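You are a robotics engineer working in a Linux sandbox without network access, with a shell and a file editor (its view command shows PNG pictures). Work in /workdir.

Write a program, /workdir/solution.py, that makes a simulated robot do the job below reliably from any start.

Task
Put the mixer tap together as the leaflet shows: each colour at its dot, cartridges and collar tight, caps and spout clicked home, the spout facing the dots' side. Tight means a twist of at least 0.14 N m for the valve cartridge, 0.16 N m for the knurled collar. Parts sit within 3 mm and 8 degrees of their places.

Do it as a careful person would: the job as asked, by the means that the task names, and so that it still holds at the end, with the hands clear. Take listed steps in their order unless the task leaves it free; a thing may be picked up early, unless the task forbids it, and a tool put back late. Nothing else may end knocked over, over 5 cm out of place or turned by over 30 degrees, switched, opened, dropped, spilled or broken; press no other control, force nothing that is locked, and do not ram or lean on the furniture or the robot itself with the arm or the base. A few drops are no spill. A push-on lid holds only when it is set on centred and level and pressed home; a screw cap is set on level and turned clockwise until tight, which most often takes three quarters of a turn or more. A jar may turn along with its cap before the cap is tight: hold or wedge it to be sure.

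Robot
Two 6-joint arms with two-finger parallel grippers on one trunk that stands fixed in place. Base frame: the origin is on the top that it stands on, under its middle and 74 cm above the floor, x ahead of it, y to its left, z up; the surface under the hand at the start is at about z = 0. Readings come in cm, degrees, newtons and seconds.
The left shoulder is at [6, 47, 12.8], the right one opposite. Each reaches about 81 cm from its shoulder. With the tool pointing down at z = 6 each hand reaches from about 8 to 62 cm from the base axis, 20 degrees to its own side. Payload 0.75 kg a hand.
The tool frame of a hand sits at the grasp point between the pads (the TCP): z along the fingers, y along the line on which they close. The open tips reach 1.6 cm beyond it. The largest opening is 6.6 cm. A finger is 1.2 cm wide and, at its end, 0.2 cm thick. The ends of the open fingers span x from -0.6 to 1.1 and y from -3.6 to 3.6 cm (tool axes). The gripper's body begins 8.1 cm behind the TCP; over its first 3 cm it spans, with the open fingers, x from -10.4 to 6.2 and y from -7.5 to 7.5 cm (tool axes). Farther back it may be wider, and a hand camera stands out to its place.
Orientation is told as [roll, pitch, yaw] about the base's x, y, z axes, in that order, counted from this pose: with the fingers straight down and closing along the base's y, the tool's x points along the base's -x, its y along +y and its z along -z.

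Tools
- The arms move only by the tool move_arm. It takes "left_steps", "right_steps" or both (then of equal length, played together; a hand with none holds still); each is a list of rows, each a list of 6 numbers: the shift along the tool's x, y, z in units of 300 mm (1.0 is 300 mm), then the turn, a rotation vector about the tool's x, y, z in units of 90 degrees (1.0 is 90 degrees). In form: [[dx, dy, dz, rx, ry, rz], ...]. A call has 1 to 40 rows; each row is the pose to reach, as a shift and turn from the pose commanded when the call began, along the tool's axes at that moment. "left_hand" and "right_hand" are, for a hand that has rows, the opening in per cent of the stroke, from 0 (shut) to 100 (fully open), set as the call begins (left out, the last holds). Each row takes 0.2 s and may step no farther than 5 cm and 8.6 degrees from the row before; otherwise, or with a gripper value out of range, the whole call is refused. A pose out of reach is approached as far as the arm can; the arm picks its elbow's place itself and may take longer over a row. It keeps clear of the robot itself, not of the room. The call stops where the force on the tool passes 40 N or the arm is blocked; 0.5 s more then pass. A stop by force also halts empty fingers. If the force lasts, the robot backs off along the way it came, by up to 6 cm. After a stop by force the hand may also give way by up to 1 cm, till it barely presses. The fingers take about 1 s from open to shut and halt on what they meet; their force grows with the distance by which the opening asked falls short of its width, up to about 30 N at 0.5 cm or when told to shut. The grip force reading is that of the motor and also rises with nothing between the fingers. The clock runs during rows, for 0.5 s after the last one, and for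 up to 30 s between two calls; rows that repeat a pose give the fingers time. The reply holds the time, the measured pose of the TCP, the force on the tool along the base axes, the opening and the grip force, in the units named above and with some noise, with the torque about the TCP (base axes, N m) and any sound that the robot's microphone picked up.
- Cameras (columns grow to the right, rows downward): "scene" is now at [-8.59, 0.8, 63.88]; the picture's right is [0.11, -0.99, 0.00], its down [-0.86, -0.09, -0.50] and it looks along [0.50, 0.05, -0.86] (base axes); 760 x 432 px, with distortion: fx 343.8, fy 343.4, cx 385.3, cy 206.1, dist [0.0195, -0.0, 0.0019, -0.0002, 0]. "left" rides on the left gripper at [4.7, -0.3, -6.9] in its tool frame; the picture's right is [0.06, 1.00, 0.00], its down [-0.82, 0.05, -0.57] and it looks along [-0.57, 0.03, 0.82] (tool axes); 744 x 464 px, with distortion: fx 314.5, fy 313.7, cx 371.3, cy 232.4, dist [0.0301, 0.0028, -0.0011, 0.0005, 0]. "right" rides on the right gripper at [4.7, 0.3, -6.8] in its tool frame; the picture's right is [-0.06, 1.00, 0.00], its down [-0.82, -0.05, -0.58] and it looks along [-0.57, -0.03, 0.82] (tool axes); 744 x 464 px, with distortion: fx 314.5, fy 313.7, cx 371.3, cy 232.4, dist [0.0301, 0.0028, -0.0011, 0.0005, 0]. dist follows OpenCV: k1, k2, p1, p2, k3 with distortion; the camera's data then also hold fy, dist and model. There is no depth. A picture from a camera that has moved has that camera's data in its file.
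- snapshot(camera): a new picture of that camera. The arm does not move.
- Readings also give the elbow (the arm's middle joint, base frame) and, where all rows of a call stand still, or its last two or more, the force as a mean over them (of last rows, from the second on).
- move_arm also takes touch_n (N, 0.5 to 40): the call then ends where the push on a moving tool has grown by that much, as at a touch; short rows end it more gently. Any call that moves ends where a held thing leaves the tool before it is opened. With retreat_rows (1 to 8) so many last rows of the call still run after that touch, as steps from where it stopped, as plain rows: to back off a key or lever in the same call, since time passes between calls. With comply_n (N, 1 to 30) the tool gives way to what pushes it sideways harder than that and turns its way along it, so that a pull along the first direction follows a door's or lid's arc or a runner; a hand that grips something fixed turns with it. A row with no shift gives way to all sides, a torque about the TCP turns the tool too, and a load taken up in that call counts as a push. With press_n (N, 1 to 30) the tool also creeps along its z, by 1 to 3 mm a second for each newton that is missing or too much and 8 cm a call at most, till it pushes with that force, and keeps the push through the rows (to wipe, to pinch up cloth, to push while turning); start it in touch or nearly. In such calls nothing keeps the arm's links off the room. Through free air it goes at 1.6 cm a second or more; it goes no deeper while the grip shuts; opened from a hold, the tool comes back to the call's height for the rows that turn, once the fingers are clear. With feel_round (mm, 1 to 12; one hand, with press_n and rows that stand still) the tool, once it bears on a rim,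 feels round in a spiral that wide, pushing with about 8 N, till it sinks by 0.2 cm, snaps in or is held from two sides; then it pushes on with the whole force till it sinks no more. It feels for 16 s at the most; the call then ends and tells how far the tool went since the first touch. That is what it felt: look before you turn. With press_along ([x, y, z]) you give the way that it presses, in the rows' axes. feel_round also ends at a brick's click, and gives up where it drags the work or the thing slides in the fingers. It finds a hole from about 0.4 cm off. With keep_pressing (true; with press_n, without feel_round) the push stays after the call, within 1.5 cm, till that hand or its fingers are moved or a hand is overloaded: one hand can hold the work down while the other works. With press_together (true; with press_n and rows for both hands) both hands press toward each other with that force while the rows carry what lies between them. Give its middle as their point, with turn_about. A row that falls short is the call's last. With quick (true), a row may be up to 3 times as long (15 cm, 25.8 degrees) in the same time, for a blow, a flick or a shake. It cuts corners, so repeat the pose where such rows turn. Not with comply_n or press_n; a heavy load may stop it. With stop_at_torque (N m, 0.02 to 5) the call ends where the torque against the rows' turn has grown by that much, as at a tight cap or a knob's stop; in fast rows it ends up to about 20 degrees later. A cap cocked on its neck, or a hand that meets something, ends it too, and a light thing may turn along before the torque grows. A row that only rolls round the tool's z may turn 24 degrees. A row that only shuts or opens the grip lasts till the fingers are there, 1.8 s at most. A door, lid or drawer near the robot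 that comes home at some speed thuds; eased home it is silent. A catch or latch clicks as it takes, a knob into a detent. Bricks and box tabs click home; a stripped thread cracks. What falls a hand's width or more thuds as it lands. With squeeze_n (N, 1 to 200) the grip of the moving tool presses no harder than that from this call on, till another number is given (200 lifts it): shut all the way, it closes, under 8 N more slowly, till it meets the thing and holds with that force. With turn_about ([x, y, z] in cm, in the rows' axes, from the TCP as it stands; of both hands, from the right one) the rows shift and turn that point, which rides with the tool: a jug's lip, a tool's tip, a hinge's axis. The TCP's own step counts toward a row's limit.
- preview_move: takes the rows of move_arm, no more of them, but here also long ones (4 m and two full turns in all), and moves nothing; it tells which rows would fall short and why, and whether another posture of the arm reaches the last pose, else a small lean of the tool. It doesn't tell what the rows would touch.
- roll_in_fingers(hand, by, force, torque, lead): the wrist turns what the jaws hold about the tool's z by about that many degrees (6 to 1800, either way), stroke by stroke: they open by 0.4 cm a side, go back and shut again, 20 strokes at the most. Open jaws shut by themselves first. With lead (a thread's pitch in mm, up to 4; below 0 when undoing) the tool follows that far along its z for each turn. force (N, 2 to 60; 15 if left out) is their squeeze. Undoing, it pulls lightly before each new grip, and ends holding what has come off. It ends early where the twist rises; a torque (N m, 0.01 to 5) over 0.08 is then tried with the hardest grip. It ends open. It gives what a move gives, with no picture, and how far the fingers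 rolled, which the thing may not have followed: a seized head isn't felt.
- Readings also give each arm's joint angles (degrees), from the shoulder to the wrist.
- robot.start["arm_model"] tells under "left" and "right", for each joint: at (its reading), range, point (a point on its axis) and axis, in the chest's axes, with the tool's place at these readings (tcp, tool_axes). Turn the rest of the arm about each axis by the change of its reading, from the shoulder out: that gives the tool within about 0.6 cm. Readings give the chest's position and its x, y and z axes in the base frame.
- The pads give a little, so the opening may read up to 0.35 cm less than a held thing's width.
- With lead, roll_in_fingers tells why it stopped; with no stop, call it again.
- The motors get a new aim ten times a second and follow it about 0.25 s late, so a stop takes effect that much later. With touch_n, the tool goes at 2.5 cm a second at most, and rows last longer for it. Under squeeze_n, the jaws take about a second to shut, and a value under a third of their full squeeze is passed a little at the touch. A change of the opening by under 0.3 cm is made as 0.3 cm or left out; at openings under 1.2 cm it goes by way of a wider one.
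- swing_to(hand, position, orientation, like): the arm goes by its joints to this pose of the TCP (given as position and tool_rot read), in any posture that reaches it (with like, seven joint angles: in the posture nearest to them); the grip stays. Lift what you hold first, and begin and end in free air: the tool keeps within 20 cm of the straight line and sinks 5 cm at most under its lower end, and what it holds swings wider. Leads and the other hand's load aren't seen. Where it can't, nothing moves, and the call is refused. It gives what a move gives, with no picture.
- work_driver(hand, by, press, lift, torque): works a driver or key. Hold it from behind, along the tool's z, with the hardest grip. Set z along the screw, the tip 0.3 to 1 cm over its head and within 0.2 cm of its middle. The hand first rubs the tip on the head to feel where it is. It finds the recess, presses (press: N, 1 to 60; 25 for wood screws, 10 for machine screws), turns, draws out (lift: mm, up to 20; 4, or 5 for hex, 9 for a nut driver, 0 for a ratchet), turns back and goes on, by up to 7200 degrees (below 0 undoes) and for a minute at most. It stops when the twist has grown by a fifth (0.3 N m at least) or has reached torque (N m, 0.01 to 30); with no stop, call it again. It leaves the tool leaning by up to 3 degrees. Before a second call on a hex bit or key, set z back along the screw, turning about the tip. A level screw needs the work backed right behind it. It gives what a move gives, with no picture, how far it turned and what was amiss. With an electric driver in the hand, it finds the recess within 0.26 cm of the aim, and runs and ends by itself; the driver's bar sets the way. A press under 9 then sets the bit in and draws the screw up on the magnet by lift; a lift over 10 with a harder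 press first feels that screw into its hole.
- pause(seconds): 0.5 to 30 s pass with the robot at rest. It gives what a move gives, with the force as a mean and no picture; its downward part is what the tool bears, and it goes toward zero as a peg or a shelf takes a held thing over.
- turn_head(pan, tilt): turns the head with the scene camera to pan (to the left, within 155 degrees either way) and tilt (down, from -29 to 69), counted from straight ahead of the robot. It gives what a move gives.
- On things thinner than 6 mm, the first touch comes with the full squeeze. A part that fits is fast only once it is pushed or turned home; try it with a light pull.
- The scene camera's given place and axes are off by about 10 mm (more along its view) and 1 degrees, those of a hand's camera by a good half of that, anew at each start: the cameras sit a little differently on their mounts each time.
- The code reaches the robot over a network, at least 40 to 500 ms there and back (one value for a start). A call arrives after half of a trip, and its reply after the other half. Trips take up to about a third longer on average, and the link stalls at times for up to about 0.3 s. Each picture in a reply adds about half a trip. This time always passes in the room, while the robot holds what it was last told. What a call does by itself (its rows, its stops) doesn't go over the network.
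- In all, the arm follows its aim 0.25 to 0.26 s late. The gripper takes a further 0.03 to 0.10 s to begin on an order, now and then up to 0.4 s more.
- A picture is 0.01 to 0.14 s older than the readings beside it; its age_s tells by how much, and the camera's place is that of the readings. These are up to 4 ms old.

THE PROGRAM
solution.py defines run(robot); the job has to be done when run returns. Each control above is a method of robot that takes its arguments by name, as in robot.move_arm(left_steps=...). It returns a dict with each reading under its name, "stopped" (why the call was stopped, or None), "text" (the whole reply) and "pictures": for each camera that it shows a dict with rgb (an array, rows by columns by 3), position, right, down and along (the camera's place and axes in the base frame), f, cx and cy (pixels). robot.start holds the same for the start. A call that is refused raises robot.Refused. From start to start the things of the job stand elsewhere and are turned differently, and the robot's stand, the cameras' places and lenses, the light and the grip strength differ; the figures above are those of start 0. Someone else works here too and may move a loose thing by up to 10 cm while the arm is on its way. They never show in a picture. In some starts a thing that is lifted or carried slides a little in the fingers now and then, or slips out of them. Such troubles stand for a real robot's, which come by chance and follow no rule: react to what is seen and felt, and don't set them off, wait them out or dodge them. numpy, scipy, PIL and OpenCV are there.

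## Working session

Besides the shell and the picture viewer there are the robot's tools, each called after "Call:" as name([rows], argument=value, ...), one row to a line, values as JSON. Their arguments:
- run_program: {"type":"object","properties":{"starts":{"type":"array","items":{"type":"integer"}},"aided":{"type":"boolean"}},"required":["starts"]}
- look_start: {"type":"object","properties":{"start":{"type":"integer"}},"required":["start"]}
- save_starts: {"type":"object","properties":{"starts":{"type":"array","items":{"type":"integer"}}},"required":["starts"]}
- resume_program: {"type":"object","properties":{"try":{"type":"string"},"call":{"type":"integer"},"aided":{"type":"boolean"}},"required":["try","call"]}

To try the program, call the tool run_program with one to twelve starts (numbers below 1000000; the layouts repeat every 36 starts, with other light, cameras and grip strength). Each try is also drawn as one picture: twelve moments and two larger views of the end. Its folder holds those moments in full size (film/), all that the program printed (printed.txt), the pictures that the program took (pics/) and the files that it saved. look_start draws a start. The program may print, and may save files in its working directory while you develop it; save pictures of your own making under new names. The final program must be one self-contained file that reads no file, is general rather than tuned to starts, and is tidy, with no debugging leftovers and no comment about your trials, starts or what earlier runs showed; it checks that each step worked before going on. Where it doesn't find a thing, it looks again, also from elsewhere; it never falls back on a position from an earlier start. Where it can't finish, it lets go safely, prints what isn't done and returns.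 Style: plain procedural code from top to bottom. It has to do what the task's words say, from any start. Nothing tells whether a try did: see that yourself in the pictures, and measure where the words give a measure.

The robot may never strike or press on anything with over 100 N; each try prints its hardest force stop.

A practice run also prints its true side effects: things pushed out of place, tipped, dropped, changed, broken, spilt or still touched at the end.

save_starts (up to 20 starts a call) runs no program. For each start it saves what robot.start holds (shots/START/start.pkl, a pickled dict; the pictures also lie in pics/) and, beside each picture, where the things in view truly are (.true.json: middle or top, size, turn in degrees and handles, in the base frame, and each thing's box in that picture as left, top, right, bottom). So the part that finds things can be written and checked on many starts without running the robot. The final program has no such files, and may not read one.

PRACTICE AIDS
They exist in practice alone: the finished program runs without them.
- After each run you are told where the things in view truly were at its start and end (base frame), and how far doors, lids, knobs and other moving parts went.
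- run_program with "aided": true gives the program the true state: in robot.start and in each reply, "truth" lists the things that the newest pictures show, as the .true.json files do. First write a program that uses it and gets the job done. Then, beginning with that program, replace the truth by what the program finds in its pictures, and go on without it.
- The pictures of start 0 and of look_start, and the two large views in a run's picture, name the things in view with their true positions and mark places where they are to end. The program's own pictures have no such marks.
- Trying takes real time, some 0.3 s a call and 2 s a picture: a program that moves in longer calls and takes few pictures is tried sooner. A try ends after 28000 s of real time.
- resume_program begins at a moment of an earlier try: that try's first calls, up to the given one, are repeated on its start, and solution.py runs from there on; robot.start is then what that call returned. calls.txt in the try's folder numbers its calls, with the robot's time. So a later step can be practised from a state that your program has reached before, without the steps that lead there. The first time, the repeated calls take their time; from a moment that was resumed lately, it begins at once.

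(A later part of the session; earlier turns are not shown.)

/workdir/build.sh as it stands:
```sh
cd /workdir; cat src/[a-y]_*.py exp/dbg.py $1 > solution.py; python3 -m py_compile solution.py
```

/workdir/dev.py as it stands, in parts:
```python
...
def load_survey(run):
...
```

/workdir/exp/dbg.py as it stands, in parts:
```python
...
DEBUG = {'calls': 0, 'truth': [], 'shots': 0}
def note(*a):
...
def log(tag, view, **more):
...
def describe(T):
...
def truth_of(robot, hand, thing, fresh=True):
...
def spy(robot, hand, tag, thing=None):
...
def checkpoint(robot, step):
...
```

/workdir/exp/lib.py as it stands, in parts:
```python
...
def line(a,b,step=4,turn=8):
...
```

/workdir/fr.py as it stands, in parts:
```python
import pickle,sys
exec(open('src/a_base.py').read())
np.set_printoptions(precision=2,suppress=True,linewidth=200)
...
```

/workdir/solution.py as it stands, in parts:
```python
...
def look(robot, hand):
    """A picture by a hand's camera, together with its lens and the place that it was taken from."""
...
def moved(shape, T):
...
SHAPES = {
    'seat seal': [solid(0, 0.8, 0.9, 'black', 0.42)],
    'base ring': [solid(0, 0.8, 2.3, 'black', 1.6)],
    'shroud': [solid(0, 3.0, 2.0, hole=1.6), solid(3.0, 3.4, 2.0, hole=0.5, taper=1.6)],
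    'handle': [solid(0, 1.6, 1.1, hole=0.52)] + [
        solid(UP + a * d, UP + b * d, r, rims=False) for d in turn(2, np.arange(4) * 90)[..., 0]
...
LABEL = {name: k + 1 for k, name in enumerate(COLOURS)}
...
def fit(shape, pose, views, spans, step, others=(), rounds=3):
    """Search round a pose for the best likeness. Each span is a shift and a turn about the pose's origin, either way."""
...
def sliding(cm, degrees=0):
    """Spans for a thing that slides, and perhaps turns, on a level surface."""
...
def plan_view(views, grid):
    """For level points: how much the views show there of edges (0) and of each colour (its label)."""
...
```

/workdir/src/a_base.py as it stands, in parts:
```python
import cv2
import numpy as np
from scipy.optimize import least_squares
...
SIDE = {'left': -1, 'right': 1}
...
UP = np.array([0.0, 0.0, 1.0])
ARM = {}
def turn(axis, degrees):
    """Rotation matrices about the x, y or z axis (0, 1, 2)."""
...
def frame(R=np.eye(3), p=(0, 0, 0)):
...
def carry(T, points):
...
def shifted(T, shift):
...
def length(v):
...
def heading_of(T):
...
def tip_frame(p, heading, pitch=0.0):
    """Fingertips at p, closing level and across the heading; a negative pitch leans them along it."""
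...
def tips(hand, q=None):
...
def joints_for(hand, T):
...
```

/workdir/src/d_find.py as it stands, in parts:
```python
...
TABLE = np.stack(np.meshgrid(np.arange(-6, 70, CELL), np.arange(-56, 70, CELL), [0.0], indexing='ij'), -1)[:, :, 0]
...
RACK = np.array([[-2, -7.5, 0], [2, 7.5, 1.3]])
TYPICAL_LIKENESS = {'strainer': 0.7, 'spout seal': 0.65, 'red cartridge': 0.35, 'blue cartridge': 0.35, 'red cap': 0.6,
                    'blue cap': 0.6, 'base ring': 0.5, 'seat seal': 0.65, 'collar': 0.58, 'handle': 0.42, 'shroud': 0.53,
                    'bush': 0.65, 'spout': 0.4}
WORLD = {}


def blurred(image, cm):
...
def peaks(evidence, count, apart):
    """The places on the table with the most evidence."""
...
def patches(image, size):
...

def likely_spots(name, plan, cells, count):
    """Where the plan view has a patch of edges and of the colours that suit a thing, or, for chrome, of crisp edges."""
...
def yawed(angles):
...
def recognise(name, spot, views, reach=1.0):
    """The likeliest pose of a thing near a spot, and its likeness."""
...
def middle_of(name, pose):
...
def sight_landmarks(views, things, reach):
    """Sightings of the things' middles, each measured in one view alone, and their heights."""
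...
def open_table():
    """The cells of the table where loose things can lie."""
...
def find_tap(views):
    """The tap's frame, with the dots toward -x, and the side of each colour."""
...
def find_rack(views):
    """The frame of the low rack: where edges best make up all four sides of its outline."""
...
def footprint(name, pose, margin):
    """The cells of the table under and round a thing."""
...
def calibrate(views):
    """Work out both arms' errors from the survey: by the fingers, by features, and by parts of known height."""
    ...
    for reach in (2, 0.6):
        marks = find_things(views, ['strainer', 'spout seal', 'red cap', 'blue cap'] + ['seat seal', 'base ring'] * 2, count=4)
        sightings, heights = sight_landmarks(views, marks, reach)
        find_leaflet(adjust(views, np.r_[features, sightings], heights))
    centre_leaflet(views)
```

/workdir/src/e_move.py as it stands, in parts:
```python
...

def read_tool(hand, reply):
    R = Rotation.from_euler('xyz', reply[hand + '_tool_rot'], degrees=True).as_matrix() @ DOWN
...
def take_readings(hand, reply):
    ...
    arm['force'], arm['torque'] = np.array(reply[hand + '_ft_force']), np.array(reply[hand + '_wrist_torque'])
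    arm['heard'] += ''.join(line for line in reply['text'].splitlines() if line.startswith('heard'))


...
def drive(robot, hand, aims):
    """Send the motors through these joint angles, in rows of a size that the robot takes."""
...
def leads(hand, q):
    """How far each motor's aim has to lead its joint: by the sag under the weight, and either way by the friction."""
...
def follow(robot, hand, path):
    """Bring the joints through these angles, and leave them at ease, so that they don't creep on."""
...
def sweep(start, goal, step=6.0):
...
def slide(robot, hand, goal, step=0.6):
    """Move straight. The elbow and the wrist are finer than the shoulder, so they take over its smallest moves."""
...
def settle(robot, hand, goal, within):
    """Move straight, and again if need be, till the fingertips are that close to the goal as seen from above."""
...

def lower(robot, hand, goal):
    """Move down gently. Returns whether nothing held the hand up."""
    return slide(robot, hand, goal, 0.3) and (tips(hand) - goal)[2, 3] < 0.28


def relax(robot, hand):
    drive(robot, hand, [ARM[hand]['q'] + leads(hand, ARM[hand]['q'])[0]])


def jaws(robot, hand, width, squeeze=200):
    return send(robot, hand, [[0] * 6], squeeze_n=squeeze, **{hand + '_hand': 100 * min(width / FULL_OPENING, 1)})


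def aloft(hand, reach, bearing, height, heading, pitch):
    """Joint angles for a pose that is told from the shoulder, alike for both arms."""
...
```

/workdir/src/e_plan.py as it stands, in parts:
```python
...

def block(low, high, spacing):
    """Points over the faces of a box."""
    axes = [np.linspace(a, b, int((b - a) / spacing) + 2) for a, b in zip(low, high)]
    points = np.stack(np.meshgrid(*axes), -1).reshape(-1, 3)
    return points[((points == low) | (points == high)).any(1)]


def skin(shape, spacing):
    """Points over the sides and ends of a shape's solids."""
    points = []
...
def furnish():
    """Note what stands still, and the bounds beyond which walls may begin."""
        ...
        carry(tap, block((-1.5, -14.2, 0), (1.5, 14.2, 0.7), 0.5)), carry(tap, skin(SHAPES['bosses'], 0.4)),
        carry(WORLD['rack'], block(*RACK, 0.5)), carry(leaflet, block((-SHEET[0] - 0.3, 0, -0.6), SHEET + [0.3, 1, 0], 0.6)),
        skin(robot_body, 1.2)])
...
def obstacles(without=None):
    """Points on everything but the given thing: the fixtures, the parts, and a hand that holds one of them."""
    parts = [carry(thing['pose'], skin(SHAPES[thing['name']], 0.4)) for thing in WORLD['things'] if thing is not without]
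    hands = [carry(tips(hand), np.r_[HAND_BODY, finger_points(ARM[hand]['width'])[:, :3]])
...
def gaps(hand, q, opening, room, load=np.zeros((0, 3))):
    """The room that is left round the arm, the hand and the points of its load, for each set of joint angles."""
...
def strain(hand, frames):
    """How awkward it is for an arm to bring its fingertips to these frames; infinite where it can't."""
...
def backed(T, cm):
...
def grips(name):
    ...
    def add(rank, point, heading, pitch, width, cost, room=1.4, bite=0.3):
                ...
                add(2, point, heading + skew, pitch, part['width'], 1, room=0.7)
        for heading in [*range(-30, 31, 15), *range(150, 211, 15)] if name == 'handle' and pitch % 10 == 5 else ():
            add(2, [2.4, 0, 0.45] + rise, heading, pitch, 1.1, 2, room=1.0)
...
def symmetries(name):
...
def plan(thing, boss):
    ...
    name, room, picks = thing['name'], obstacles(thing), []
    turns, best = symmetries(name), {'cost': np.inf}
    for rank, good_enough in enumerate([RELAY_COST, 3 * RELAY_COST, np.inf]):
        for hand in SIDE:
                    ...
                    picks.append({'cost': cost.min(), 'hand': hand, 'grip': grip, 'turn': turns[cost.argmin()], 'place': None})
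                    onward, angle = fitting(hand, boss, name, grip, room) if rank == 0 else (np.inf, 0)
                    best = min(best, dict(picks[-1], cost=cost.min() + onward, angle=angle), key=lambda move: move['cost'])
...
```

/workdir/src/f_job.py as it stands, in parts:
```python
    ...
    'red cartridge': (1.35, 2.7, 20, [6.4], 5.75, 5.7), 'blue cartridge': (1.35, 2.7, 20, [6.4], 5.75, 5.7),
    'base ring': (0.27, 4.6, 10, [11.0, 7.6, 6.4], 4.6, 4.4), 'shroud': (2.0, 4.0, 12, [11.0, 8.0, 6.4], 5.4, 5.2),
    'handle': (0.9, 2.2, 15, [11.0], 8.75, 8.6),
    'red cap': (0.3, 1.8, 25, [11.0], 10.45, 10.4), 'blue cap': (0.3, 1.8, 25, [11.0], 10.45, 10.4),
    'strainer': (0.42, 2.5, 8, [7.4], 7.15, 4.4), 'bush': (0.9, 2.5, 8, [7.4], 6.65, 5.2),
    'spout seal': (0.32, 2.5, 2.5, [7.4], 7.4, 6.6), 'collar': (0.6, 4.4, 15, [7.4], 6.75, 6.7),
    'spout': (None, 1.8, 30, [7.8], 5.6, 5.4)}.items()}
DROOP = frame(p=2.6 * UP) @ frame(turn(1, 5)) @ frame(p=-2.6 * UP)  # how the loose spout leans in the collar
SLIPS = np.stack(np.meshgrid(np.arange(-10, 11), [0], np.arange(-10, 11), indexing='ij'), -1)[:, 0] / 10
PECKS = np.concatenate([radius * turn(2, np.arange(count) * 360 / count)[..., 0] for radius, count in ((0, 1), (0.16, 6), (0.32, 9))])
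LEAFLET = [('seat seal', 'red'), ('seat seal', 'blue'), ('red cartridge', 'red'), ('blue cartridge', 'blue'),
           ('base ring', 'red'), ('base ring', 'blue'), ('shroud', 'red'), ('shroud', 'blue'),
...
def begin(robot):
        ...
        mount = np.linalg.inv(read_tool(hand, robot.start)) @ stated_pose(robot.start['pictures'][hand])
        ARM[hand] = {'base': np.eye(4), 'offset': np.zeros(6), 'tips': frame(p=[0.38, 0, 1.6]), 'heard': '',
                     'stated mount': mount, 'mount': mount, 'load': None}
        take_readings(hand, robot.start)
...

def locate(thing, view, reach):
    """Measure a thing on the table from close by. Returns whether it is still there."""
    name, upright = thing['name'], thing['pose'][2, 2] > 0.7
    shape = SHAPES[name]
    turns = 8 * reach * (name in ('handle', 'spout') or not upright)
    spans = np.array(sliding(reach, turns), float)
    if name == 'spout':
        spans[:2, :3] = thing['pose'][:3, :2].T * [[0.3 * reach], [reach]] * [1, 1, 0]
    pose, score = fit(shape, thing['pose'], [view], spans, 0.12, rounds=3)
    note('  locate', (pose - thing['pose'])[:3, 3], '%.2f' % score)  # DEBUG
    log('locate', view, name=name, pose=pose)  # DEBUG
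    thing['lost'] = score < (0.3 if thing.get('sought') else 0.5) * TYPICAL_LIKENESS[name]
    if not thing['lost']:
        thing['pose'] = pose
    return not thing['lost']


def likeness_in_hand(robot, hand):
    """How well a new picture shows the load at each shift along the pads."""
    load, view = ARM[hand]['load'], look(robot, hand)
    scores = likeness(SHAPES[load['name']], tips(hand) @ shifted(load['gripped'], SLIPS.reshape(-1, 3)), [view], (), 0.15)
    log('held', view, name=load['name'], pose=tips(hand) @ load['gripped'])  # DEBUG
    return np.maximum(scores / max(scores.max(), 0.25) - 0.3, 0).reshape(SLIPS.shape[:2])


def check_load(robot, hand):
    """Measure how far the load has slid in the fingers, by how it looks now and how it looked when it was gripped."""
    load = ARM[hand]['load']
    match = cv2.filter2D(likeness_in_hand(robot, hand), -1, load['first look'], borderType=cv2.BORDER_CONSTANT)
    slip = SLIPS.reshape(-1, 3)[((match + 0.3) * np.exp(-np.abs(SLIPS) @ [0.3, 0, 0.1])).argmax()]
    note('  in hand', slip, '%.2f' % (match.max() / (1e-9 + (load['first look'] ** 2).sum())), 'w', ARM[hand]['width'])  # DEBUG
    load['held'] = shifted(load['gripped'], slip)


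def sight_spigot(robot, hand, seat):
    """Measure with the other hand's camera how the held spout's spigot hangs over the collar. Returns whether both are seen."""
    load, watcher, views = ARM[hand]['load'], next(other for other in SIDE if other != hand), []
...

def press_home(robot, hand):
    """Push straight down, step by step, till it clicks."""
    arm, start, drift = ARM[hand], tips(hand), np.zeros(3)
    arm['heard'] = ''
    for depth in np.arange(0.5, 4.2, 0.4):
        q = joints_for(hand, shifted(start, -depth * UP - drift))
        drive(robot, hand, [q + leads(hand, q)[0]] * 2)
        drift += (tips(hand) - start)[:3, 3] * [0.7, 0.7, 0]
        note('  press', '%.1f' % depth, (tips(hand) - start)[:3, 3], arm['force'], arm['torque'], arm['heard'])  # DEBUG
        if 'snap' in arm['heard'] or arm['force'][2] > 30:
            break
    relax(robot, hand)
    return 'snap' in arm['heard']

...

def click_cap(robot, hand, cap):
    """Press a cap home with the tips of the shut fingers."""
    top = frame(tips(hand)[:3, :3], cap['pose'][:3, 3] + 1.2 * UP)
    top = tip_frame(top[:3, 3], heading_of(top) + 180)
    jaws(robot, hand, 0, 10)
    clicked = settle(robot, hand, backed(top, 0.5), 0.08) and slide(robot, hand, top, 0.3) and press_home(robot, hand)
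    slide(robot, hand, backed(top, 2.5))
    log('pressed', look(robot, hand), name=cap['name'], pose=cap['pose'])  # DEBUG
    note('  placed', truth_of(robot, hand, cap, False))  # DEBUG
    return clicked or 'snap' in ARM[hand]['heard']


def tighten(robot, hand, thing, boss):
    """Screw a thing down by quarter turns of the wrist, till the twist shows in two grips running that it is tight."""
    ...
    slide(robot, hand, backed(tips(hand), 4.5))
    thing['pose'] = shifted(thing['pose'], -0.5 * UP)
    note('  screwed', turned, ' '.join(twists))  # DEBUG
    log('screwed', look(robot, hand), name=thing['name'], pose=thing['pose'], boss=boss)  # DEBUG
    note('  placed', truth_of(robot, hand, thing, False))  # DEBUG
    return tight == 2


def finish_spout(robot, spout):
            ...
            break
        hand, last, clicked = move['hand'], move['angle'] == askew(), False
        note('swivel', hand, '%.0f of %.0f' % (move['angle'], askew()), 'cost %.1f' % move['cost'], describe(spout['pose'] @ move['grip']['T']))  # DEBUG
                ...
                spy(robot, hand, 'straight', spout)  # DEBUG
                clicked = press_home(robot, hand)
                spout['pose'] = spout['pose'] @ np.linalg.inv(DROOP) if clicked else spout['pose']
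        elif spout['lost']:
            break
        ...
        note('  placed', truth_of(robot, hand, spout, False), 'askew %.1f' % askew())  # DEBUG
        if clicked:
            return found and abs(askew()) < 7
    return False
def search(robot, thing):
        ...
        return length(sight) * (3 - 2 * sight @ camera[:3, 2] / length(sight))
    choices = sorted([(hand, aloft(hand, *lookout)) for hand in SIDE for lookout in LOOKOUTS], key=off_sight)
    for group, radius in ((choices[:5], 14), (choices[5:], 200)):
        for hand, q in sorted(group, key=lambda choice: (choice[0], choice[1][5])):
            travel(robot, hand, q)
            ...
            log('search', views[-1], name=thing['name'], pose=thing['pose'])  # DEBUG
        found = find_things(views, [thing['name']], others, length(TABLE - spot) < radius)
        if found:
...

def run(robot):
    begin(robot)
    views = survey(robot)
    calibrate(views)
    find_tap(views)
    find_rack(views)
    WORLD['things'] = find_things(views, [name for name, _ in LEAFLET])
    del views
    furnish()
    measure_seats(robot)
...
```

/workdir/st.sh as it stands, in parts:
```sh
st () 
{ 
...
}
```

View /workdir/tmp/m.png

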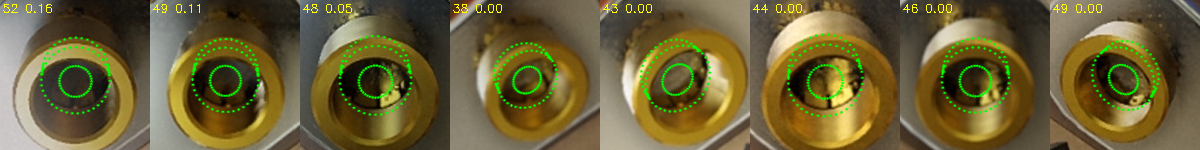

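```bash
cd /workdir; cp -r src tmp/src045; cat > tmp/ed.py <<'E'
import sys
def sub(f,a,b):
    s=open('src/'+f).read()
    assert s.count(a)==1,(f,a[:60],s.count(a))
    open('src/'+f,'w').write(s.replace(a,b))
def func(f,name,new):
    import re
    s=open('src/'+f).read(); m=re.search(r'^def %s\(.*?(?=^\n\n\S|\Z)'%name,s,re.S|re.M); assert m,name
    open('src/'+f,'w').write(s[:m.start()]+new.strip('\n')+'\n'+s[m.end():])
E
cat > tmp/e1.py <<'E'
from ed import *
sub('a_base.py','import cv2\n','import re\n\nimport cv2\n')
sub('e_move.py','''def read_tool(''','''SOUNDS = []


def read_tool(''')
sub('e_move.py','''    arm['heard'] += ''.join(line for line in reply['text'].splitlines() if line.startswith('heard'))
''','''    SOUNDS.extend(re.findall('snap|pop', ' '.join(re.findall('^heard.*', reply['text'], re.MULTILINE))))


def clicked():
    """Whether the part at hand has snapped home and not popped out since."""
    return SOUNDS[-1:] == ['snap']
''')
func('e_move.py','lower','''
def lower(robot, hand, goal):
    """Move down gently, and again if the height isn't right. Returns whether nothing held the hand up."""
    for _ in range(3):
        if not slide(robot, hand, goal, 0.3):
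            return False
        short = (tips(hand) - goal)[2, 3]
        DEBUG['shorts'] = DEBUG.get('shorts', [])[:_] + [round(short, 2)]  # DEBUG
        if not 0.12 < abs(short) < 0.7:
            break
    return short < 0.22
''')
func('d_find.py','likely_spots','''
def likely_spots(name, plan, cells, count, thorough):
    """Where the plan view has a patch of edges and of the colours that suit a thing; for chrome, or to be thorough,
    also where it has edges of any colour, or crisp ones."""
    shape = SHAPES['stand' if name == 'spout' else name]
    size, labels = 0.8 * max(s['radii'][0] for s in shape), {LABEL[s['colour']] for s in shape if s['colour'] in LABEL}
    edges, spots = patches(plan[..., 0], size) * cells, []
    if labels:
        spots += peaks(edges * np.prod([patches(plan[..., label], size) for label in labels], 0), count, 2)
    if thorough or not labels:
        crisp = patches(np.abs(plan[..., 0] - blurred(plan[..., 0], 0.5)), 1.2)
        spots += peaks(edges, 2 * count, 2) + peaks(crisp * cells, count, 2)
    return spots
''')
func('d_find.py','find_things','''
def find_things(views, names, known=(), area=True, count=10, standards=(0.75, 0.45)):
    """Search the table for things of these names, apart from the known ones: first for those that show clearly, then
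    more thoroughly, and asking for less likeness, for the rest. Returns those that were found."""
    missing, found, plans, tries = list(names), list(known), {}, []
    for thorough, standard in enumerate(standards):
        cells = open_table() & area
        for thing in found:
            cells &= ~footprint(thing['name'], thing['pose'], 0.3)
        for name in dict.fromkeys(missing):
            level = 3.2 if name == 'shroud' else 1.1
            if level not in plans:
                plans[level] = plan_view(views, TABLE + level * UP)
            spots = likely_spots(name, plans[level], cells, count, thorough)
            tries += [(*recognise(name, spot, views, 1.8), name) for spot in spots]
        DEBUG['tries'] = tries  # DEBUG
        for pose, score, name in sorted(tries, key=lambda t: -t[1] / TYPICAL_LIKENESS[t[2]]):
            apart = all(length((middle_of(name, pose) - middle_of(thing['name'], thing['pose']))[:2]) > 2.2 for thing in found)
            if name in missing and apart and score > standard * TYPICAL_LIKENESS[name]:
                found.append({'name': name, 'pose': pose})
                found[-1]['score'] = score / TYPICAL_LIKENESS[name]  # DEBUG
                missing.remove(name)
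    return found[len(known):]
''')
sub('d_find.py',"""        marks = find_things(views, ['strainer', 'spout seal', 'red cap', 'blue cap'] + ['seat seal', 'base ring'] * 2, count=4)
        sightings, heights = sight_landmarks(views, marks, reach)
""","""        sightings, heights = sight_landmarks(views, find_things(views, LANDMARKS, count=4, standards=[0.45]), reach)
""")
sub('d_find.py',"WORLD = {}\n","LANDMARKS = ['strainer', 'spout seal', 'red cap', 'blue cap'] + ['seat seal', 'base ring'] * 2\nWORLD = {}\n")
sub('e_plan.py',"""        for heading in [*range(-30""","""        if 'cartridge' in name and pitch % 10 == 0:
            add(1, 4.4 * UP, 0, pitch, 0.8, 1.5)
        for heading in [*range(-30""")
sub('e_plan.py',"""if rank == 0 else (np.inf, 0)""","""if rank == 0 and on_table else (np.inf, 0)""")
sub('e_plan.py',"""    turns, best = symmetries(name), {'cost': np.inf}
""","""    turns, best, on_table = symmetries(name), {'cost': np.inf}, thing['pose'][2, 3] < 4
""")
f='f_job.py'
sub(f,"'shroud': (2.0, 4.0, 12,","'shroud': (2.0, 4.0, 26,")
sub(f,"'handle': (0.9, 2.2, 15,","'handle': (0.9, 2.2, 26,")
sub(f,"'red cap': (0.3, 1.8, 25, [11.0], 10.45, 10.4), 'blue cap': (0.3, 1.8, 25,","'red cap': (0.3, 1.8, 28, [11.0], 10.45, 10.4), 'blue cap': (0.3, 1.8, 28,")
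sub(f,"'bush': (0.9, 2.5, 8,","'bush': (0.9, 2.5, 15,")
sub(f,"'spout': (None,","'spout': (0,")
sub(f,"""PECKS = np.concatenate([radius * turn(2, np.arange(count) * 360 / count)[..., 0] for radius, count in ((0, 1), (0.16, 6), (0.32, 9))])
""","""PECKS = 0.075 * np.sqrt(np.arange(22))[:, None] * turn(2, 137.5 * np.arange(22))[..., 0]  # a spiral of places to try
""")
sub(f," 'heard': '',\n","\n")
func(f,'survey','''
def tour(hand):
    """Joint angles from which a hand's camera sees the whole table: the lookouts, and halfway to each."""
    corners = np.array([aloft(hand, *lookout) for lookout in LOOKOUTS + [PARKED]])
    return np.stack([(corners[:-1] + corners[1:]) / 2, corners[1:]], 1).reshape(-1, 6)


def survey(robot):
    """Find the tap and its parts in pictures by both hands; if something is missing, again from twice as many places."""
    for step in (2, 1):
        views = []
        for hand in SIDE:
            for q in tour(hand)[step - 1::step]:
                follow(robot, hand, sweep(ARM[hand]['q'], q))
                views.append(look(robot, hand))
        WORLD.clear()
        calibrate(views)
        find_tap(views)
        if 'tap' in WORLD:
            find_rack(views)
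            WORLD['things'] = find_things(views, [name for name, _ in LEAFLET])
            note('survey', len(WORLD['things']), [(t['name'], '%.2f' % t['score']) for t in WORLD['things'][-4:]], DEBUG['tap'][0], DEBUG['rack'])  # DEBUG
            if len(WORLD['things']) == len(LEAFLET):
                break
''')
func(f,'locate','''
def locate(thing, view, reach):
    """Measure a thing from close by. Returns whether it is still there, and lies much as it did."""
    name, upright = thing['name'], thing['pose'][2, 2] > 0.7
    shape, typical = SHAPES[name], TYPICAL_LIKENESS[name]
    turns = 8 * reach * (name in ('handle', 'spout') or not upright)
    spans = np.array(sliding(reach, turns), float)
    if name == 'spout':
        spans[:2, :3] = thing['pose'][:3, :2].T * [[0.3 * reach], [reach]] * [1, 1, 0]
    pose, score = fit(shape, thing['pose'], [view], spans, 0.12, rounds=3)
    note('  locate', (pose - thing['pose'])[:3, 3], '%.2f' % score)  # DEBUG
    log('locate', view, name=name, pose=pose)  # DEBUG
    if score < 0.9 * typical and name != 'spout' and pose[2, 3] < 4:
        other, better = recognise(name, middle_of(name, pose) * [1, 1, 0], [view], 2)
        if better > max(1.2 * score, 0.75 * typical):
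            note('  lies otherwise', (other - thing['pose'])[:3, 3], '%.2f' % better)  # DEBUG
            thing.update(pose=other, lost=False)
            return False
    thing['lost'] = score < (0.3 if thing.get('sought') else 0.5) * typical
    if not thing['lost']:
        thing['pose'] = pose
    return not thing['lost']
''')
func(f,'check_load','''
def check_load(robot, hand):
    """Measure how far the load has slid in the fingers, by how it looks now and how it looked when it was gripped.
    Returns how well the two agree."""
    load = ARM[hand]['load']
    match = cv2.filter2D(likeness_in_hand(robot, hand), -1, load['first look'], borderType=cv2.BORDER_CONSTANT)
    slip = SLIPS.reshape(-1, 3)[((match + 0.3) * np.exp(-np.abs(SLIPS) @ [0.3, 0, 0.1])).argmax()]
    note('  in hand', slip, '%.2f' % (match.max() / (1e-9 + (load['first look'] ** 2).sum())), 'w', ARM[hand]['width'], truth_of(robot, hand, load, False))  # DEBUG
    load['held'] = shifted(load['gripped'], slip)
    return match.max() / (1e-9 + (load['first look'] ** 2).sum())
''')
func(f,'press_home','''
def press_home(robot, hand):
    """Push straight down, step by step, till it clicks."""
    arm, start, drift = ARM[hand], tips(hand), np.zeros(3)
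    for depth in np.arange(0.5, 4.2, 0.4):
        if clicked() or arm['force'][2] > 30:
            break
        q = joints_for(hand, shifted(start, -depth * UP - drift))
        drive(robot, hand, [q + leads(hand, q)[0]] * 2)
        drift += (tips(hand) - start)[:3, 3] * [0.7, 0.7, 0]
        note('  press', '%.1f' % depth, (tips(hand) - start)[:3, 3], arm['force'], arm['torque'])  # DEBUG
    relax(robot, hand)
''')
func(f,'insert','''
def work_down(robot, hand, seat):
    """Lower the load onto a boss, feeling for the way past each rim. Returns whether it got down to where it is let go."""
    load = ARM[hand]['load']
    part = PARTS[load['name']]

    def at(height, offset=0):
        return shifted(seat, height * UP + offset) @ np.linalg.inv(load['held'])
    release = part['release'] + max(part['tip'] - (at(0) - seat)[2, 3], 0)
    seat = inject(seat, load)  # DEBUG
    for rim in part['rims']:
        depth = max(rim - 0.55, release)
        for attempt, offset in enumerate(PECKS):
            if attempt or rim == part['rims'][0]:
                if not slide(robot, hand, at(rim + 1.2)):
                    return False
                if load['name'] == 'spout':
                    if not sight_spigot(robot, hand, seat):
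                        return False
                else:
                    check_load(robot, hand)
            if not settle(robot, hand, at(rim + 0.35, offset), 0.05):
                return False
            above = (tips(hand) - at(rim + 0.35, offset))[:3, 3]  # DEBUG
            passed = lower(robot, hand, at(depth, offset))
            note('  down %.2f' % depth, offset[:2], above, (tips(hand) - at(depth, offset))[:3, 3], ARM[hand]['force'], *DEBUG['shorts'])  # DEBUG
            if passed:
                break
        else:
            return False
        seat = shifted(seat, (tips(hand) - at(depth))[:3, 3] * [1, 1, 0])
    if depth > release:
        lower(robot, hand, at(release))
        note('  down', (tips(hand) - at(release))[:3, 3], ARM[hand]['force'], *DEBUG['shorts'])  # DEBUG
    if ARM[hand]['load'] and load['name'] != 'spout':
        note('  last look')  # DEBUG
        check_load(robot, hand)
    return ARM[hand]['load'] is load


def insert(robot, hand, boss, angle):
    """Bring the load down onto its boss and let it go there. If it won't go down, lift it off again."""
    load = ARM[hand]['load']
    part, seat = PARTS[load['name']], WORLD['seats'].get((hand, boss), WORLD['tap']) @ yawed(angle)
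    entry = shifted(seat, (part['rims'][0] + ENTRY) * UP) @ np.linalg.inv(load['held'])
    if not travel(robot, hand, joints_for(hand, entry)):
        return False
    if not work_down(robot, hand, seat):
        slide(robot, hand, shifted(tips(hand), (entry - tips(hand))[2, 3] * UP))
        return False
    let_go(robot, hand, max(part['rims'][0] + ENTRY - part['release'], 3))
    load['pose'] = shifted(seat, part['home'] * UP)
    log('placed', look(robot, hand), name=load['name'], pose=load['pose'], boss=boss)  # DEBUG
    note('  placed', truth_of(robot, hand, load, False))  # DEBUG
    return True


def over(hand, thing, height):
    """The fingertips' frame, pointing straight down, at a height over the foot of a thing."""
    return tip_frame(thing['pose'][:3, 3] + height * UP, heading_of(tips(hand)) + 180)


def tamp(robot, hand, seal):
    """Push a seal down flat in its bore with the fingertips."""
    top = over(hand, seal, 0.75)
    jaws(robot, hand, 1.85 * (seal['name'] == 'spout seal'), 10)
    if settle(robot, hand, backed(top, 1.8), 0.06):
        lower(robot, hand, top)
        note('  tamp', (tips(hand) - top)[:3, 3], ARM[hand]['force'], ARM[hand]['width'], *DEBUG['shorts'])  # DEBUG
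    slide(robot, hand, backed(top, 4.5))
    jaws(robot, hand, 3.5)


def in_place(robot, hand, thing, boss):
    """Whether pictures from two sides show a thing at home, not caught higher up, and not gone."""
    name, part, views = thing['name'], PARTS[thing['name']], [look(robot, hand)]
    slide(robot, hand, tips(hand) @ yawed(-80 * SIDE[hand]))
    views.append(look(robot, hand))
    others = [s for other in WORLD['things'] if other.get('fitted') for s in moved(SHAPES[other['name']], other['pose'])]
    others += moved(SHAPES[boss + ' boss'], WORLD['seats'][hand, boss])
    rise = 0.15 if part['release'] > part['home'] + 0.5 else 1.5
    spans = sliding(0.3 + rise / 3, 8 * (name == 'handle')) + [[0, 0, rise + 0.15, 0, 0, 0]]
    pose, score = fit(SHAPES[name], shifted(thing['pose'], rise * UP), views, spans, 0.15, others)
    note('  in place', (pose - thing['pose'])[:3, 3], '%.2f' % score, truth_of(robot, hand, thing, False))  # DEBUG
    for view in views:  # DEBUG
        log('in place', view, name=name, pose=thing['pose'], boss=boss, others=others)  # DEBUG
    return True
''')
func(f,'click_cap','''
def click_cap(robot, hand, cap):
    """Press a cap home with the tips of the shut fingers. Returns whether it has clicked."""
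    if not clicked():
        top = over(hand, cap, 1.2)
        jaws(robot, hand, 0, 10)
        if settle(robot, hand, backed(top, 0.5), 0.08) and slide(robot, hand, top, 0.3):
            press_home(robot, hand)
        slide(robot, hand, backed(top, 2.5))
    log('pressed', look(robot, hand), name=cap['name'], pose=cap['pose'])  # DEBUG
    note('  placed', truth_of(robot, hand, cap, False))  # DEBUG
    return clicked()
''')
sub(f,"    thing['pose'] = shifted(thing['pose'], -0.5 * UP)\n","    thing['pose'] = shifted(thing['pose'], -0.5 * (tight == 2) * UP)\n")
sub(f,"    return tight == 2\n","    return tight == 2 and turned > 500\n")
sub(f,"hand, last, clicked = move['hand'], move['angle'] == askew(), False","hand, last, home = move['hand'], move['angle'] == askew(), False")
sub(f,"""                clicked = press_home(robot, hand)
                spout['pose'] = spout['pose'] @ np.linalg.inv(DROOP) if clicked else spout['pose']
""","""                press_home(robot, hand)
                home = clicked()
                spout['pose'] = spout['pose'] @ np.linalg.inv(DROOP) if home else spout['pose']
""")
sub(f,"""        if clicked:
            return found and""","""        if home:
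            return found and clicked() and""")
sub(f,"""    choices = sorted([(hand, aloft(hand, *lookout)) for hand in SIDE for lookout in LOOKOUTS], key=off_sight)
    for group, radius in ((choices[:5], 14), (choices[5:], 200)):
""","""    choices = sorted([(hand, q) for hand in SIDE for q in tour(hand)], key=off_sight)
    for group, radius in ((choices[:6], 14), (choices[6:14], 25), (choices[14::2], 200)):
""")
func(f,'install','''
def secure(robot, hand, thing, boss):
    """Finish the fitting of a thing that has been let go on its boss. Returns whether it then sits as it should."""
    name = thing['name']
    if name == 'spout':
        return finish_spout(robot, thing)
    if 'cap' in name:
        return click_cap(robot, hand, thing)
    if 'cartridge' in name or name == 'collar':
        return tighten(robot, hand, thing, boss)
    if 'seal' in name:
        tamp(robot, hand, thing)
    return in_place(robot, hand, thing, boss)


def install(robot, name, boss):
    """Fetch a part, by way of other places on the table if need be, and fit it. Returns whether that worked."""
    loose = [thing for thing in WORLD['things'] if thing['name'] == name and not thing.get('fitted')]
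    if not loose:
        loose = [{'name': name, 'pose': WORLD['tap'], 'lost': True}]
        WORLD['things'] += loose
    thing = max(loose, key=lambda thing: (np.linalg.inv(WORLD['tap']) @ thing['pose'])[1, 3] * WORLD['bosses'][boss])
    SOUNDS.clear()
    for _ in range(14):
        if thing.get('lost') and not search(robot, thing):
            return False
        move = plan(thing, boss)
        if move is None:
            return False
        hand = move['hand']
        note(name, boss, hand, thing['pose'][:2, 3], 'cost %.1f' % move['cost'], describe(thing['pose'] @ move['turn'] @ move['grip']['T']), 'w', move['grip']['width'], '' if move['place'] is None else ('relay', move['place'][:3, 3]))  # DEBUG
        if not grasp(robot, thing, move):
            note('  FAILED', tips(hand)[:3, 3], truth_of(robot, hand, thing))  # DEBUG
            if not thing.get('lost'):
                thing['failed'] = thing.get('failed', []) + [(hand, thing['pose'] @ move['grip']['T'])]
                let_go(robot, hand, 3)
            continue
        spy(robot, hand, 'gripped')  # DEBUG
        if name == 'spout':  # it is heavy: till it has been measured, reckon that it hangs lower
            thing['held'] = thing['held'] @ frame(p=-UP)
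        lifted = slide(robot, hand, shifted(tips(hand), (LIFT + 1.7 * (name == 'spout')) * UP))
        spy(robot, hand, 'lifted')  # DEBUG
        if lifted and move['place'] is None and insert(robot, hand, boss, move['angle']):
            thing['fitted'] = secure(robot, hand, thing, boss)
            if thing['fitted'] or name == 'spout':
                return thing['fitted']
        if ARM[hand]['load']:
            set_down(robot, hand, thing['pose'] if move['place'] is None else move['place'])
    return False
''')
func(f,'run','''
def run(robot):
    begin(robot)
    survey(robot)
    furnish()
    measure_seats(robot)
    checkpoint(robot, 0)  # DEBUG
    work(robot, 0)  # DEBUG
''')
E
PYTHONPATH=tmp python3 tmp/e1.py && cat >> exp/dbg.py <<'E'
INJECT = 0.3
def inject(seat, load):
    rng = np.random.default_rng()
    if load['name'].split()[-1] in ('shroud', 'handle', 'cap') and rng.random() < INJECT:
        d = 0.25 * turn(2, rng.random() * 360)[:, 0]; note('  INJECT', d); return shifted(seat, d)
    return seat
E
sh build.sh; python3 -m pyflakes solution.py; grep -n "heard" src/*.py; . ./st.sh; st 045_start43 8 | head -20;  st 045_start41 2 | head -30
```

```text
src/e_move.py:18:    SOUNDS.extend(re.findall('snap|pop', ' '.join(re.findall('^heard.*', reply['text'], re.MULTILINE))))
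handle red left [12.92 14.82] cost 0.8 head -25 pitch 10 
  locate [-0.02  0.23  0.  ] 0.54
  locate [ 0.08 -0.1   0.  ] 0.48
  at [ 0.07  0.04 -0.13]
  shut 2.24
  in hand [0. 0. 0.] 0.79 w 2.08
  down 10.45 [0. 0.] [-0.    0.01  0.09] [-0.09  0.06  0.23] [-2.5  5.  -1.5]
  down [0.04 0.01 0.07] [ 1.7 -1.8 -0.7]
  placed [29.5, 5.5, 9.4] tilt 0 yaw 180.0
red cartridge red left [47.53 34.71] cost 17.1 head -65 pitch 10 ('relay', array([16.55, 20.91,  1.35]))
  locate [0. 0. 0.] 0.43
  locate [-0.02  0.08  0.  ] 0.44
  FAILED [48.36 33.    1.38] 
red cartridge red left [47.51 34.79] cost 18.2 head 115 pitch -10 ('relay', array([46.8 ,  8.3 ,  1.35]))
  locate [ 0.07 -0.05  0.  ] 0.56
  locate [ 0.05 -0.02  0.  ] 0.59
  FAILED [48.55 32.84  1.35] 
red cartridge red left [47.63 34.73] cost 21.2 head -65 pitch -5 ('relay', array([16.55, 20.91,  1.35]))
  locate [-0.12  0.    0.  ] 0.41
  locate [ 0.06 -0.02  0.  ] 0.43
  FAILED [48.34 32.87  1.37] 
red cartridge red left [47.58 34.71] cost 22.4 head 114 pitch -25 ('relay', array([ 30.  , -15.7 ,   1.35]))
  locate [-0.04  0.07  0.  ] 0.63
  locate [ 0.   -0.02  0.  ] 0.62
  at [ 0.14 -0.12 -0.27]
  shut 2.57
  in hand [0. 0. 0.] 0.94 w 2.57
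red cartridge red left [ 30.  -15.7] cost 6.6 head -90 pitch -50 ('relay', array([15.6, 30.4,  0. ]))
  locate [-0.02  0.    0.  ] 0.69
  locate [ 0.03 -0.06  0.  ] 0.68
  at [0.31 0.02 0.05]
  shut 2.57
  in hand [0. 0. 0.] 0.93 w 2.57
red cartridge red left [15.6 30.4] cost 0.0 head -60 pitch 0 
  locate [ 0.09 -0.04  0.  ] 0.55
  locate [-0.02  0.02  0.  ] 0.59
  at [-0.04 -0.    0.02]
  shut 2.57
  in hand [0. 0. 0.] 1.04 w 2.57
python3.13: No module named pyflakes
```

```bash
cd /workdir; cat > t29.py <<'E'
from t13 import *
for r in ('045_start46','045_start52','045_start41'):
    state(f'runs/{r}/state0.pkl')
    for th in [t for t in WORLD['things'] if 'cartridge' in t['name']]:
        b=th['name'].split()[0]; o=''; t0=time.time()
        for k in range(5):
            m=plan(th,b)
            if m is None: o+=' NONE'; break
            T=th['pose']@m['turn']@m['grip']['T']; h=m['hand']
            o+=' | %s %s w%.1f c%.1f gap %.2f'%(h,describe(T),m['grip']['width'],m['cost'],gaps(h,joints_for(h,T),m['grip']['opening'],obstacles(th)))
            if m['place'] is None: break
            th['pose']=m['place']
        print(r,b,o,'%.0fs'%(time.time()-t0))
E
python3 t29.py & cat > t30.py <<'E'
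from dev import *
for r in sys.argv[1:]:
    t0=time.time(); V=load_survey(r); calibrate(V); t1=time.time(); find_tap(V); find_rack(V); T=find_things(V,[n for n,_ in LEAFLET])
    print(r,len(T),[(t['name'],round(t['score'],2)) for t in T[-3:]],'%.0f %.0f'%(t1-t0,time.time()-t1),flush=True)
E
python3 t30.py 045_start52 045_start48; wait
```

```text
045_start46 blue  | left 122/-45/0 w2.7 c7.8 gap 1.54 | right 45/0/0 w2.7 c0.0 gap 2.00 2s
045_start46 red  NONE 4s
045_start52 blue  NONE 5s
045_start52 red  | left 131/35/0 w2.7 c7.6 gap 1.75 | left -30/0/0 w2.7 c0.0 gap 2.00 2s
045_start41 blue  | left -85/10/0 w2.7 c14.2 gap 1.88 | left -90/-50/0 w2.7 c6.7 gap 1.56 | left -60/0/0 w2.7 c0.0 gap 2.00 4s
045_start41 red  | left -65/0/0 w0.8 c15.4 gap 1.51 | left -60/35/0 w2.7 c7.0 gap 1.10 | left -45/0/0 w2.7 c0.0 gap 2.00 4s
045_start52 17 [('handle', np.float64(0.92)), ('handle', np.float64(0.77)), ('bush', np.float64(1.0))] 19 29
045_start48 17 [('handle', np.float64(0.92)), ('shroud', np.float64(0.91)), ('strainer', np.float64(0.86))] 14 32
```

```bash
cd /workdir; cat > t31.py <<'E'
from t13 import *
for r,n in (('045_start46','red'),('045_start52','blue')):
    state(f'runs/{r}/state0.pkl'); th=[t for t in WORLD['things'] if t['name']==n+' cartridge'][0]; why(th); print('in rack frame',(np.linalg.inv(WORLD['rack'])@th['pose'])[:3,2:].T)
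    room=obstacles(th)
    for g in grips(th['name']):
        if g['width']<1:
            F=th['pose']@symmetries(th['name'])@g['T']; st=np.array([F,backed(F,2),backed(F,HOVER),shifted(F,LIFT*UP)]); s=strain('left',st); ok=np.isfinite(s).all(0)
            for k in np.where(ok)[0]: print('   stem',describe(F[k]),gaps('left',joints_for('left',st[:,k]),g['opening'],room),limiter('left',F[k],g['opening'],room))
E
python3 t31.py | cut -c1-200 | head -50
```

```text
red cartridge [49.71 30.32  1.35] axis [-0.35 -0.94  0.  ] bounds [71. 60. 62.] leaflet [53.13  2.76  0.  ] []
   left pitch 0 head -111 [0.09 1.61 2.   2.  ] 2.7 ('fing', array([47. , 29.3,  1.3]))
   left pitch -5 head -111 [0.09 1.61 2.   2.  ] 2.7 ('fing', array([47. , 29.3,  1.3]))
   left pitch -10 head -111 [0.07 1.56 2.   2.  ] 2.7 ('fing', array([47. , 29.8,  1.3]))
in rack frame [[-0.3  -0.95  0.  ]
 [ 4.64  1.36  1.35]]
   stem -111/-50/0 [-0.06  0.81  2.    2.  ] (np.float64(-0.06450074549811202), 'fing', array([46.9, 27.9,  1.3]))
   stem -111/-40/0 [-0.02  1.02  2.    2.  ] (np.float64(-0.018704093931706217), 'fing', array([46.9, 27.9,  1.3]))
   stem -111/-30/0 [-0.07  1.2   2.    2.  ] (np.float64(-0.07074475518466922), 'fing', array([46.9, 27.4,  1.3]))
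   stem -111/-20/0 [-0.1   1.39  2.    2.  ] (np.float64(-0.10122175102326923), 'fing', array([46.9, 27.4,  1.3]))
   stem -111/-10/0 [-0.02  1.52  2.    2.  ] (np.float64(-0.022822654630591355), 'fing', array([46.9, 27.4,  1.3]))
   stem -111/0/0 [0.06 1.61 2.   2.  ] (np.float64(0.06452813308411587), 'fing', array([46.8, 26. ,  1.3]))
   stem -111/10/0 [-0.05  1.49  2.    2.  ] (np.float64(-0.05331367485322838), 'fing', array([46.8, 26. ,  1.3]))
   stem -111/20/0 [-0.14  1.33  2.    2.  ] (np.float64(-0.141156843284525), 'fing', array([46.8, 26. ,  1.3]))
   stem -111/30/0 [-0.1   1.13  2.    2.  ] (np.float64(-0.09561070978758568), 'fing', array([46.9, 26.4,  0.9]))
   stem -111/40/0 [-0.12  0.9   1.81  2.  ] (np.float64(-0.1176772323950284), 'fing', array([46.8, 25.5,  1.3]))
   stem -111/50/0 [-1.04 -0.07 -0.2   1.02] (np.float64(-1.0408004669417257), 'table', 0)
   stem 69/-50/0 [-0.03  0.62  2.    2.  ] (np.float64(-0.027596963277704167), 'fing', array([46.8, 25.5,  1.3]))
   stem 69/-40/0 [-0.07  0.9   2.    2.  ] (np.float64(-0.06786632304116362), 'fing', array([46.9, 26.4,  0.9]))
   stem 69/-30/0 [-0.1   1.13  2.    2.  ] (np.float64(-0.09561070978758578), 'fing', array([46.9, 26.4,  0.9]))
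   stem 69/-20/0 [-0.1   1.33  2.    2.  ] (np.float64(-0.10397403515184958), 'fing', array([46.8, 26. ,  1.3]))
   stem 69/-10/0 [-0.02  1.49  2.    2.  ] (np.float64(-0.023831589778977258), 'fing', array([46.8, 26. ,  1.3]))
   stem 69/0/0 [0.07 1.61 2.   2.  ] (np.float64(0.06772584821758232), 'fing', array([46.9, 27.4,  1.3]))
   stem 69/10/0 [-0.05  1.52  2.    2.  ] (np.float64(-0.04558966135124562), 'fing', array([46.9, 27.4,  1.3]))
   stem 69/20/0 [-0.12  1.39  2.    2.  ] (np.float64(-0.1220472401850843), 'fing', array([46.9, 27.4,  1.3]))
   stem 69/30/0 [-0.06  1.2   2.    2.  ] (np.float64(-0.0550716716075024), 'fing', array([46.9, 27.4,  1.3]))
   stem 69/40/0 [-0.19  1.02  2.    2.  ] (np.float64(-0.18648024192985121), 'fing', array([46.9, 27.9,  1.3]))
   stem 69/50/0 [-1.04  0.24  2.    1.54] (np.float64(-1.0408004669417212), 'table', 0)
blue cartridge [49.12 29.34  1.35] axis [0.01 1.   0.  ] bounds [71. 57. 62.] leaflet [53.36  2.12  0.  ] [('spout seal', array([48., 40.]))]
   left pitch 0 head -91 [0.09 1.61 2.   2.  ] 2.7 ('fing', array([47. , 31.2,  1.3]))
   left pitch -5 head -91 [0.09 1.56 2.   2.  ] 2.7 ('fing', array([47. , 30.7,  1.3]))
   left pitch 0 head 89 [0.09 1.61 2.   2.  ] 2.7 ('fing', array([47. , 30.7,  1.3]))
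in rack frame [[-0.04  1.    0.  ]
 [ 3.78  0.94  1.35]]
   stem 89/-50/0 [-0.03  0.69  2.    2.  ] (np.float64(-0.028294189022946253), 'fing', array([47.5, 32.6,  1.3]))
   stem 89/-40/0 [0.01 0.95 2.   2.  ] (np.float64(0.010709764784174236), 'fing', array([47.5, 32.6,  1.3]))
   stem 89/-30/0 [-0.06  1.17  2.    2.  ] (np.float64(-0.057110413971485724), 'fing', array([47.5, 33.1,  1.3]))
   stem 89/-20/0 [-0.08  1.37  2.    2.  ] (np.float64(-0.08165213560981405), 'fing', array([47.5, 33.1,  1.3]))
   stem 89/-10/0 [-0.01  1.52  2.    2.  ] (np.float64(-0.012275711325815536), 'fing', array([47.5, 33.1,  1.3]))
   stem 89/0/0 [0.08 1.63 2.   2.  ] (np.float64(0.07994618909083828), 'fing', array([47.6, 34.5,  1.3]))
   stem 89/10/0 [-0.04  1.51  2.    2.  ] (np.float64(-0.03939591331569539), 'fing', array([47.6, 34.5,  1.3]))
   stem 89/20/0 [-0.11  1.36  2.    2.  ] (np.float64(-0.11306851486279108), 'fing', array([47.6, 34.5,  1.3]))
   stem 89/30/0 [-0.04  1.14  2.    2.  ] (np.float64(-0.0380431906959075), 'fing', array([47.6, 34.5,  1.3]))
   stem 89/40/0 [0.03 0.93 0.33 2.  ] (np.float64(0.02968088253023493), 'fing', array([47.6, 35. ,  1.3]))
   stem 89/50/0 [-1.04  0.24 -1.39  1.96] (np.float64(-1.0408004669417261), 'table', 0)
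   stem -91/-50/0 [-0.01  0.65 -1.39  2.  ] (np.float64(-0.013024777943326071), 'fing', array([47.2, 35. ,  1.3]))
   stem -91/-40/0 [0.08 0.93 1.86 2.  ] (np.float64(0.07761647726404686), 'fing', array([47.6, 34.5,  1.3]))
   stem -91/-30/0 [-0.01  1.14  2.    2.  ] (np.float64(-0.008086513439926307), 'fing', array([47.6, 34.5,  1.3]))
   stem -91/-20/0 [-0.03  1.36  2.    2.  ] (np.float64(-0.033930804522336655), 'fing', array([47.6, 34.5,  1.3]))
   stem -91/-10/0 [0.02 1.51 2.   2.  ] (np.float64(0.023726967570053825), 'fing', array([47.6, 34.5,  1.3]))
```

```bash
cd /workdir; cat > tmp/e2.py <<'E'
from ed import *
f='e_plan.py'
func(f,'block','''
def block(low, high, spacing):
    """Points that fill a box."""
    axes = [np.linspace(a, b, int((b - a) / spacing) + 2) for a, b in zip(low, high)]
    return np.stack(np.meshgrid(*axes), -1).reshape(-1, 3)
''')
sub(f,'"""Points over the sides and ends of a shape\'s solids."""','"""Points that fill a shape\'s solids."""')
sub(f,"carry(WORLD['rack'], block(*RACK, 0.5))","carry(WORLD['rack'], block(*RACK, 0.3))")
sub(f,"skin(SHAPES[thing['name']], 0.4)","skin(SHAPES[thing['name']], 0.3)")
sub(f,"""            add(1, 4.4 * UP, 0, pitch, 0.8, 1.5)
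""","""            add(2, 4.4 * UP, 0, pitch, 0.8, 1, room=0.8)
""")
import re,glob
for g in glob.glob('src/[ef]_*.py')+['t4.py']:
    s=open(g).read(); open(g,'w').write(re.sub(r'\bskin\(','filling(',s))
E
PYTHONPATH=tmp python3 tmp/e2.py; sed -i "s/state(f'runs\/{r}\/state0.pkl')/state(f'runs\/{r}\/state0.pkl'); furnish()/" t29.py; python3 t29.py; python3 t4.py 0 > tmp/o0 & python3 t4.py 1 > tmp/o1; wait; cat tmp/o0 tmp/o1 | cut -c1-330
```

```text
045_start46 blue  | left 122/-45/0 w2.7 c7.8 gap 1.55 | right 45/0/0 w2.7 c0.0 gap 2.00 2s
045_start46 red  NONE 5s
045_start52 blue  | left -91/0/0 w0.8 c18.4 gap 0.26 | left -120/-50/0 w2.7 c7.3 gap 0.93 | right 45/0/0 w2.7 c0.0 gap 2.00 8s
045_start52 red  | left 131/35/0 w2.7 c7.6 gap 1.75 | left -30/0/0 w2.7 c0.0 gap 2.00 2s
045_start41 blue  | left -85/10/0 w2.7 c14.2 gap 1.88 | left -90/-50/0 w2.7 c6.7 gap 1.56 | left -60/0/0 w2.7 c0.0 gap 2.00 6s
045_start41 red  | left -65/15/0 w2.7 c17.3 gap 0.25 | left -60/35/0 w2.7 c7.0 gap 1.10 | left -45/0/0 w2.7 c0.0 gap 2.00 6s
1 28s redge:l-0(14)l-50l10 bldge:l35(11)r0 hadle:r10(4) spout:r-5 h180 z13 r-10/-10(0)
3 28s redge:l-45(10)l0 bldge:l0(14)r-50r0 spout:r-15 h180 z13 r-50/-50(2)
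5 37s redge:l10(18)r-50l0 bldge:l10(14)l-50l0 spout:r-35 h180 z14 l-60/-60(0)
7 40s redge:r35l0 bldge:l35(12)r0 blcap:l-20!0.3,1.8r0 stner:l20l0!0.0,1.8 spout:r-5 h180 z13 r-10/-10(0)
9 24s redge:l5(14)l40l0 bldge:l40r0 spout:r-15 h180 z13 r-40/-40(1)
2 29s redge:l-20(18)r-50l0 bldge:l0(14)r-50r0 shoud:l10!0.0,0.2 spout:r-15 h180 z13 r-40/-40(2)
4 36s redge:l-10(14)l-50l0 bldge:l5(14)l-50l0 baing:l0!0.4,0.3 hadle:l-50(10)l0 blcap:NONE[-0. 36.] spout:l-35 h0 z14 l-30/-30(0)
6 19s redge:l-45l10 bldge:l40(11)r0 spout:r-15 h180 z13 r-40/-40(1)
8 24s redge:l35l0 bldge:l35(11)r0 spout:r-15 h180 z13 r-33/-50(5) l-17/-17(1)
15 26s redge:l0 bldge:l35(10)r0 stner:l0!0.4,0.4 spout:r-15 h180 z13 r-40/-40(2)
```

```bash
cd /workdir; cat > tmp/e2.py <<'E'
from ed import *
f='e_plan.py'
sub(f,"""        if 'cartridge' in name and pitch % 10 == 0:
            add(2, 4.4 * UP, 0, pitch, 0.8, 1, room=0.8)
""","""        if 'cartridge' in name and abs(pitch) <= 90:
            add(2, 4.4 * UP, 0, pitch, 0.8, 1, room=0.8)
        if 'cartridge' in name and abs(pitch) >= 90:
            add(2, 0.15 * UP, 0, pitch, 1.8, 2, room=0.8)
        if 'cartridge' in name and abs(pitch) == 90:
            add(2, 1.8 * UP, 0, pitch, part['width'], 4, room=0.8, bite=-0.3)
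""")
E
PYTHONPATH=tmp python3 tmp/e2.py; python3 t29.py; sh build.sh
```

```text
045_start46 blue  | left 122/-45/0 w2.7 c7.8 gap 1.55 | right 45/0/0 w2.7 c0.0 gap 2.00 2s
045_start46 red  | left -111/-5/0 w1.8 c17.3 gap 0.63 | right 120/-50/0 w2.7 c7.1 gap 1.61 | left -60/0/0 w2.7 c0.1 gap 2.00 7s
045_start52 blue  | left -91/0/0 w0.8 c18.4 gap 0.26 | left -120/-50/0 w2.7 c7.3 gap 0.93 | right 45/0/0 w2.7 c0.0 gap 2.00 9s
045_start52 red  | left 131/35/0 w2.7 c7.6 gap 1.75 | left -30/0/0 w2.7 c0.0 gap 2.00 2s
045_start41 blue  | left -85/10/0 w2.7 c14.2 gap 1.88 | left -90/-50/0 w2.7 c6.7 gap 1.56 | left -60/0/0 w2.7 c0.0 gap 2.00 7s
045_start41 red  | left -65/15/0 w2.7 c17.3 gap 0.25 | left -60/35/0 w2.7 c7.0 gap 1.10 | left -45/0/0 w2.7 c0.0 gap 2.00 6s
```

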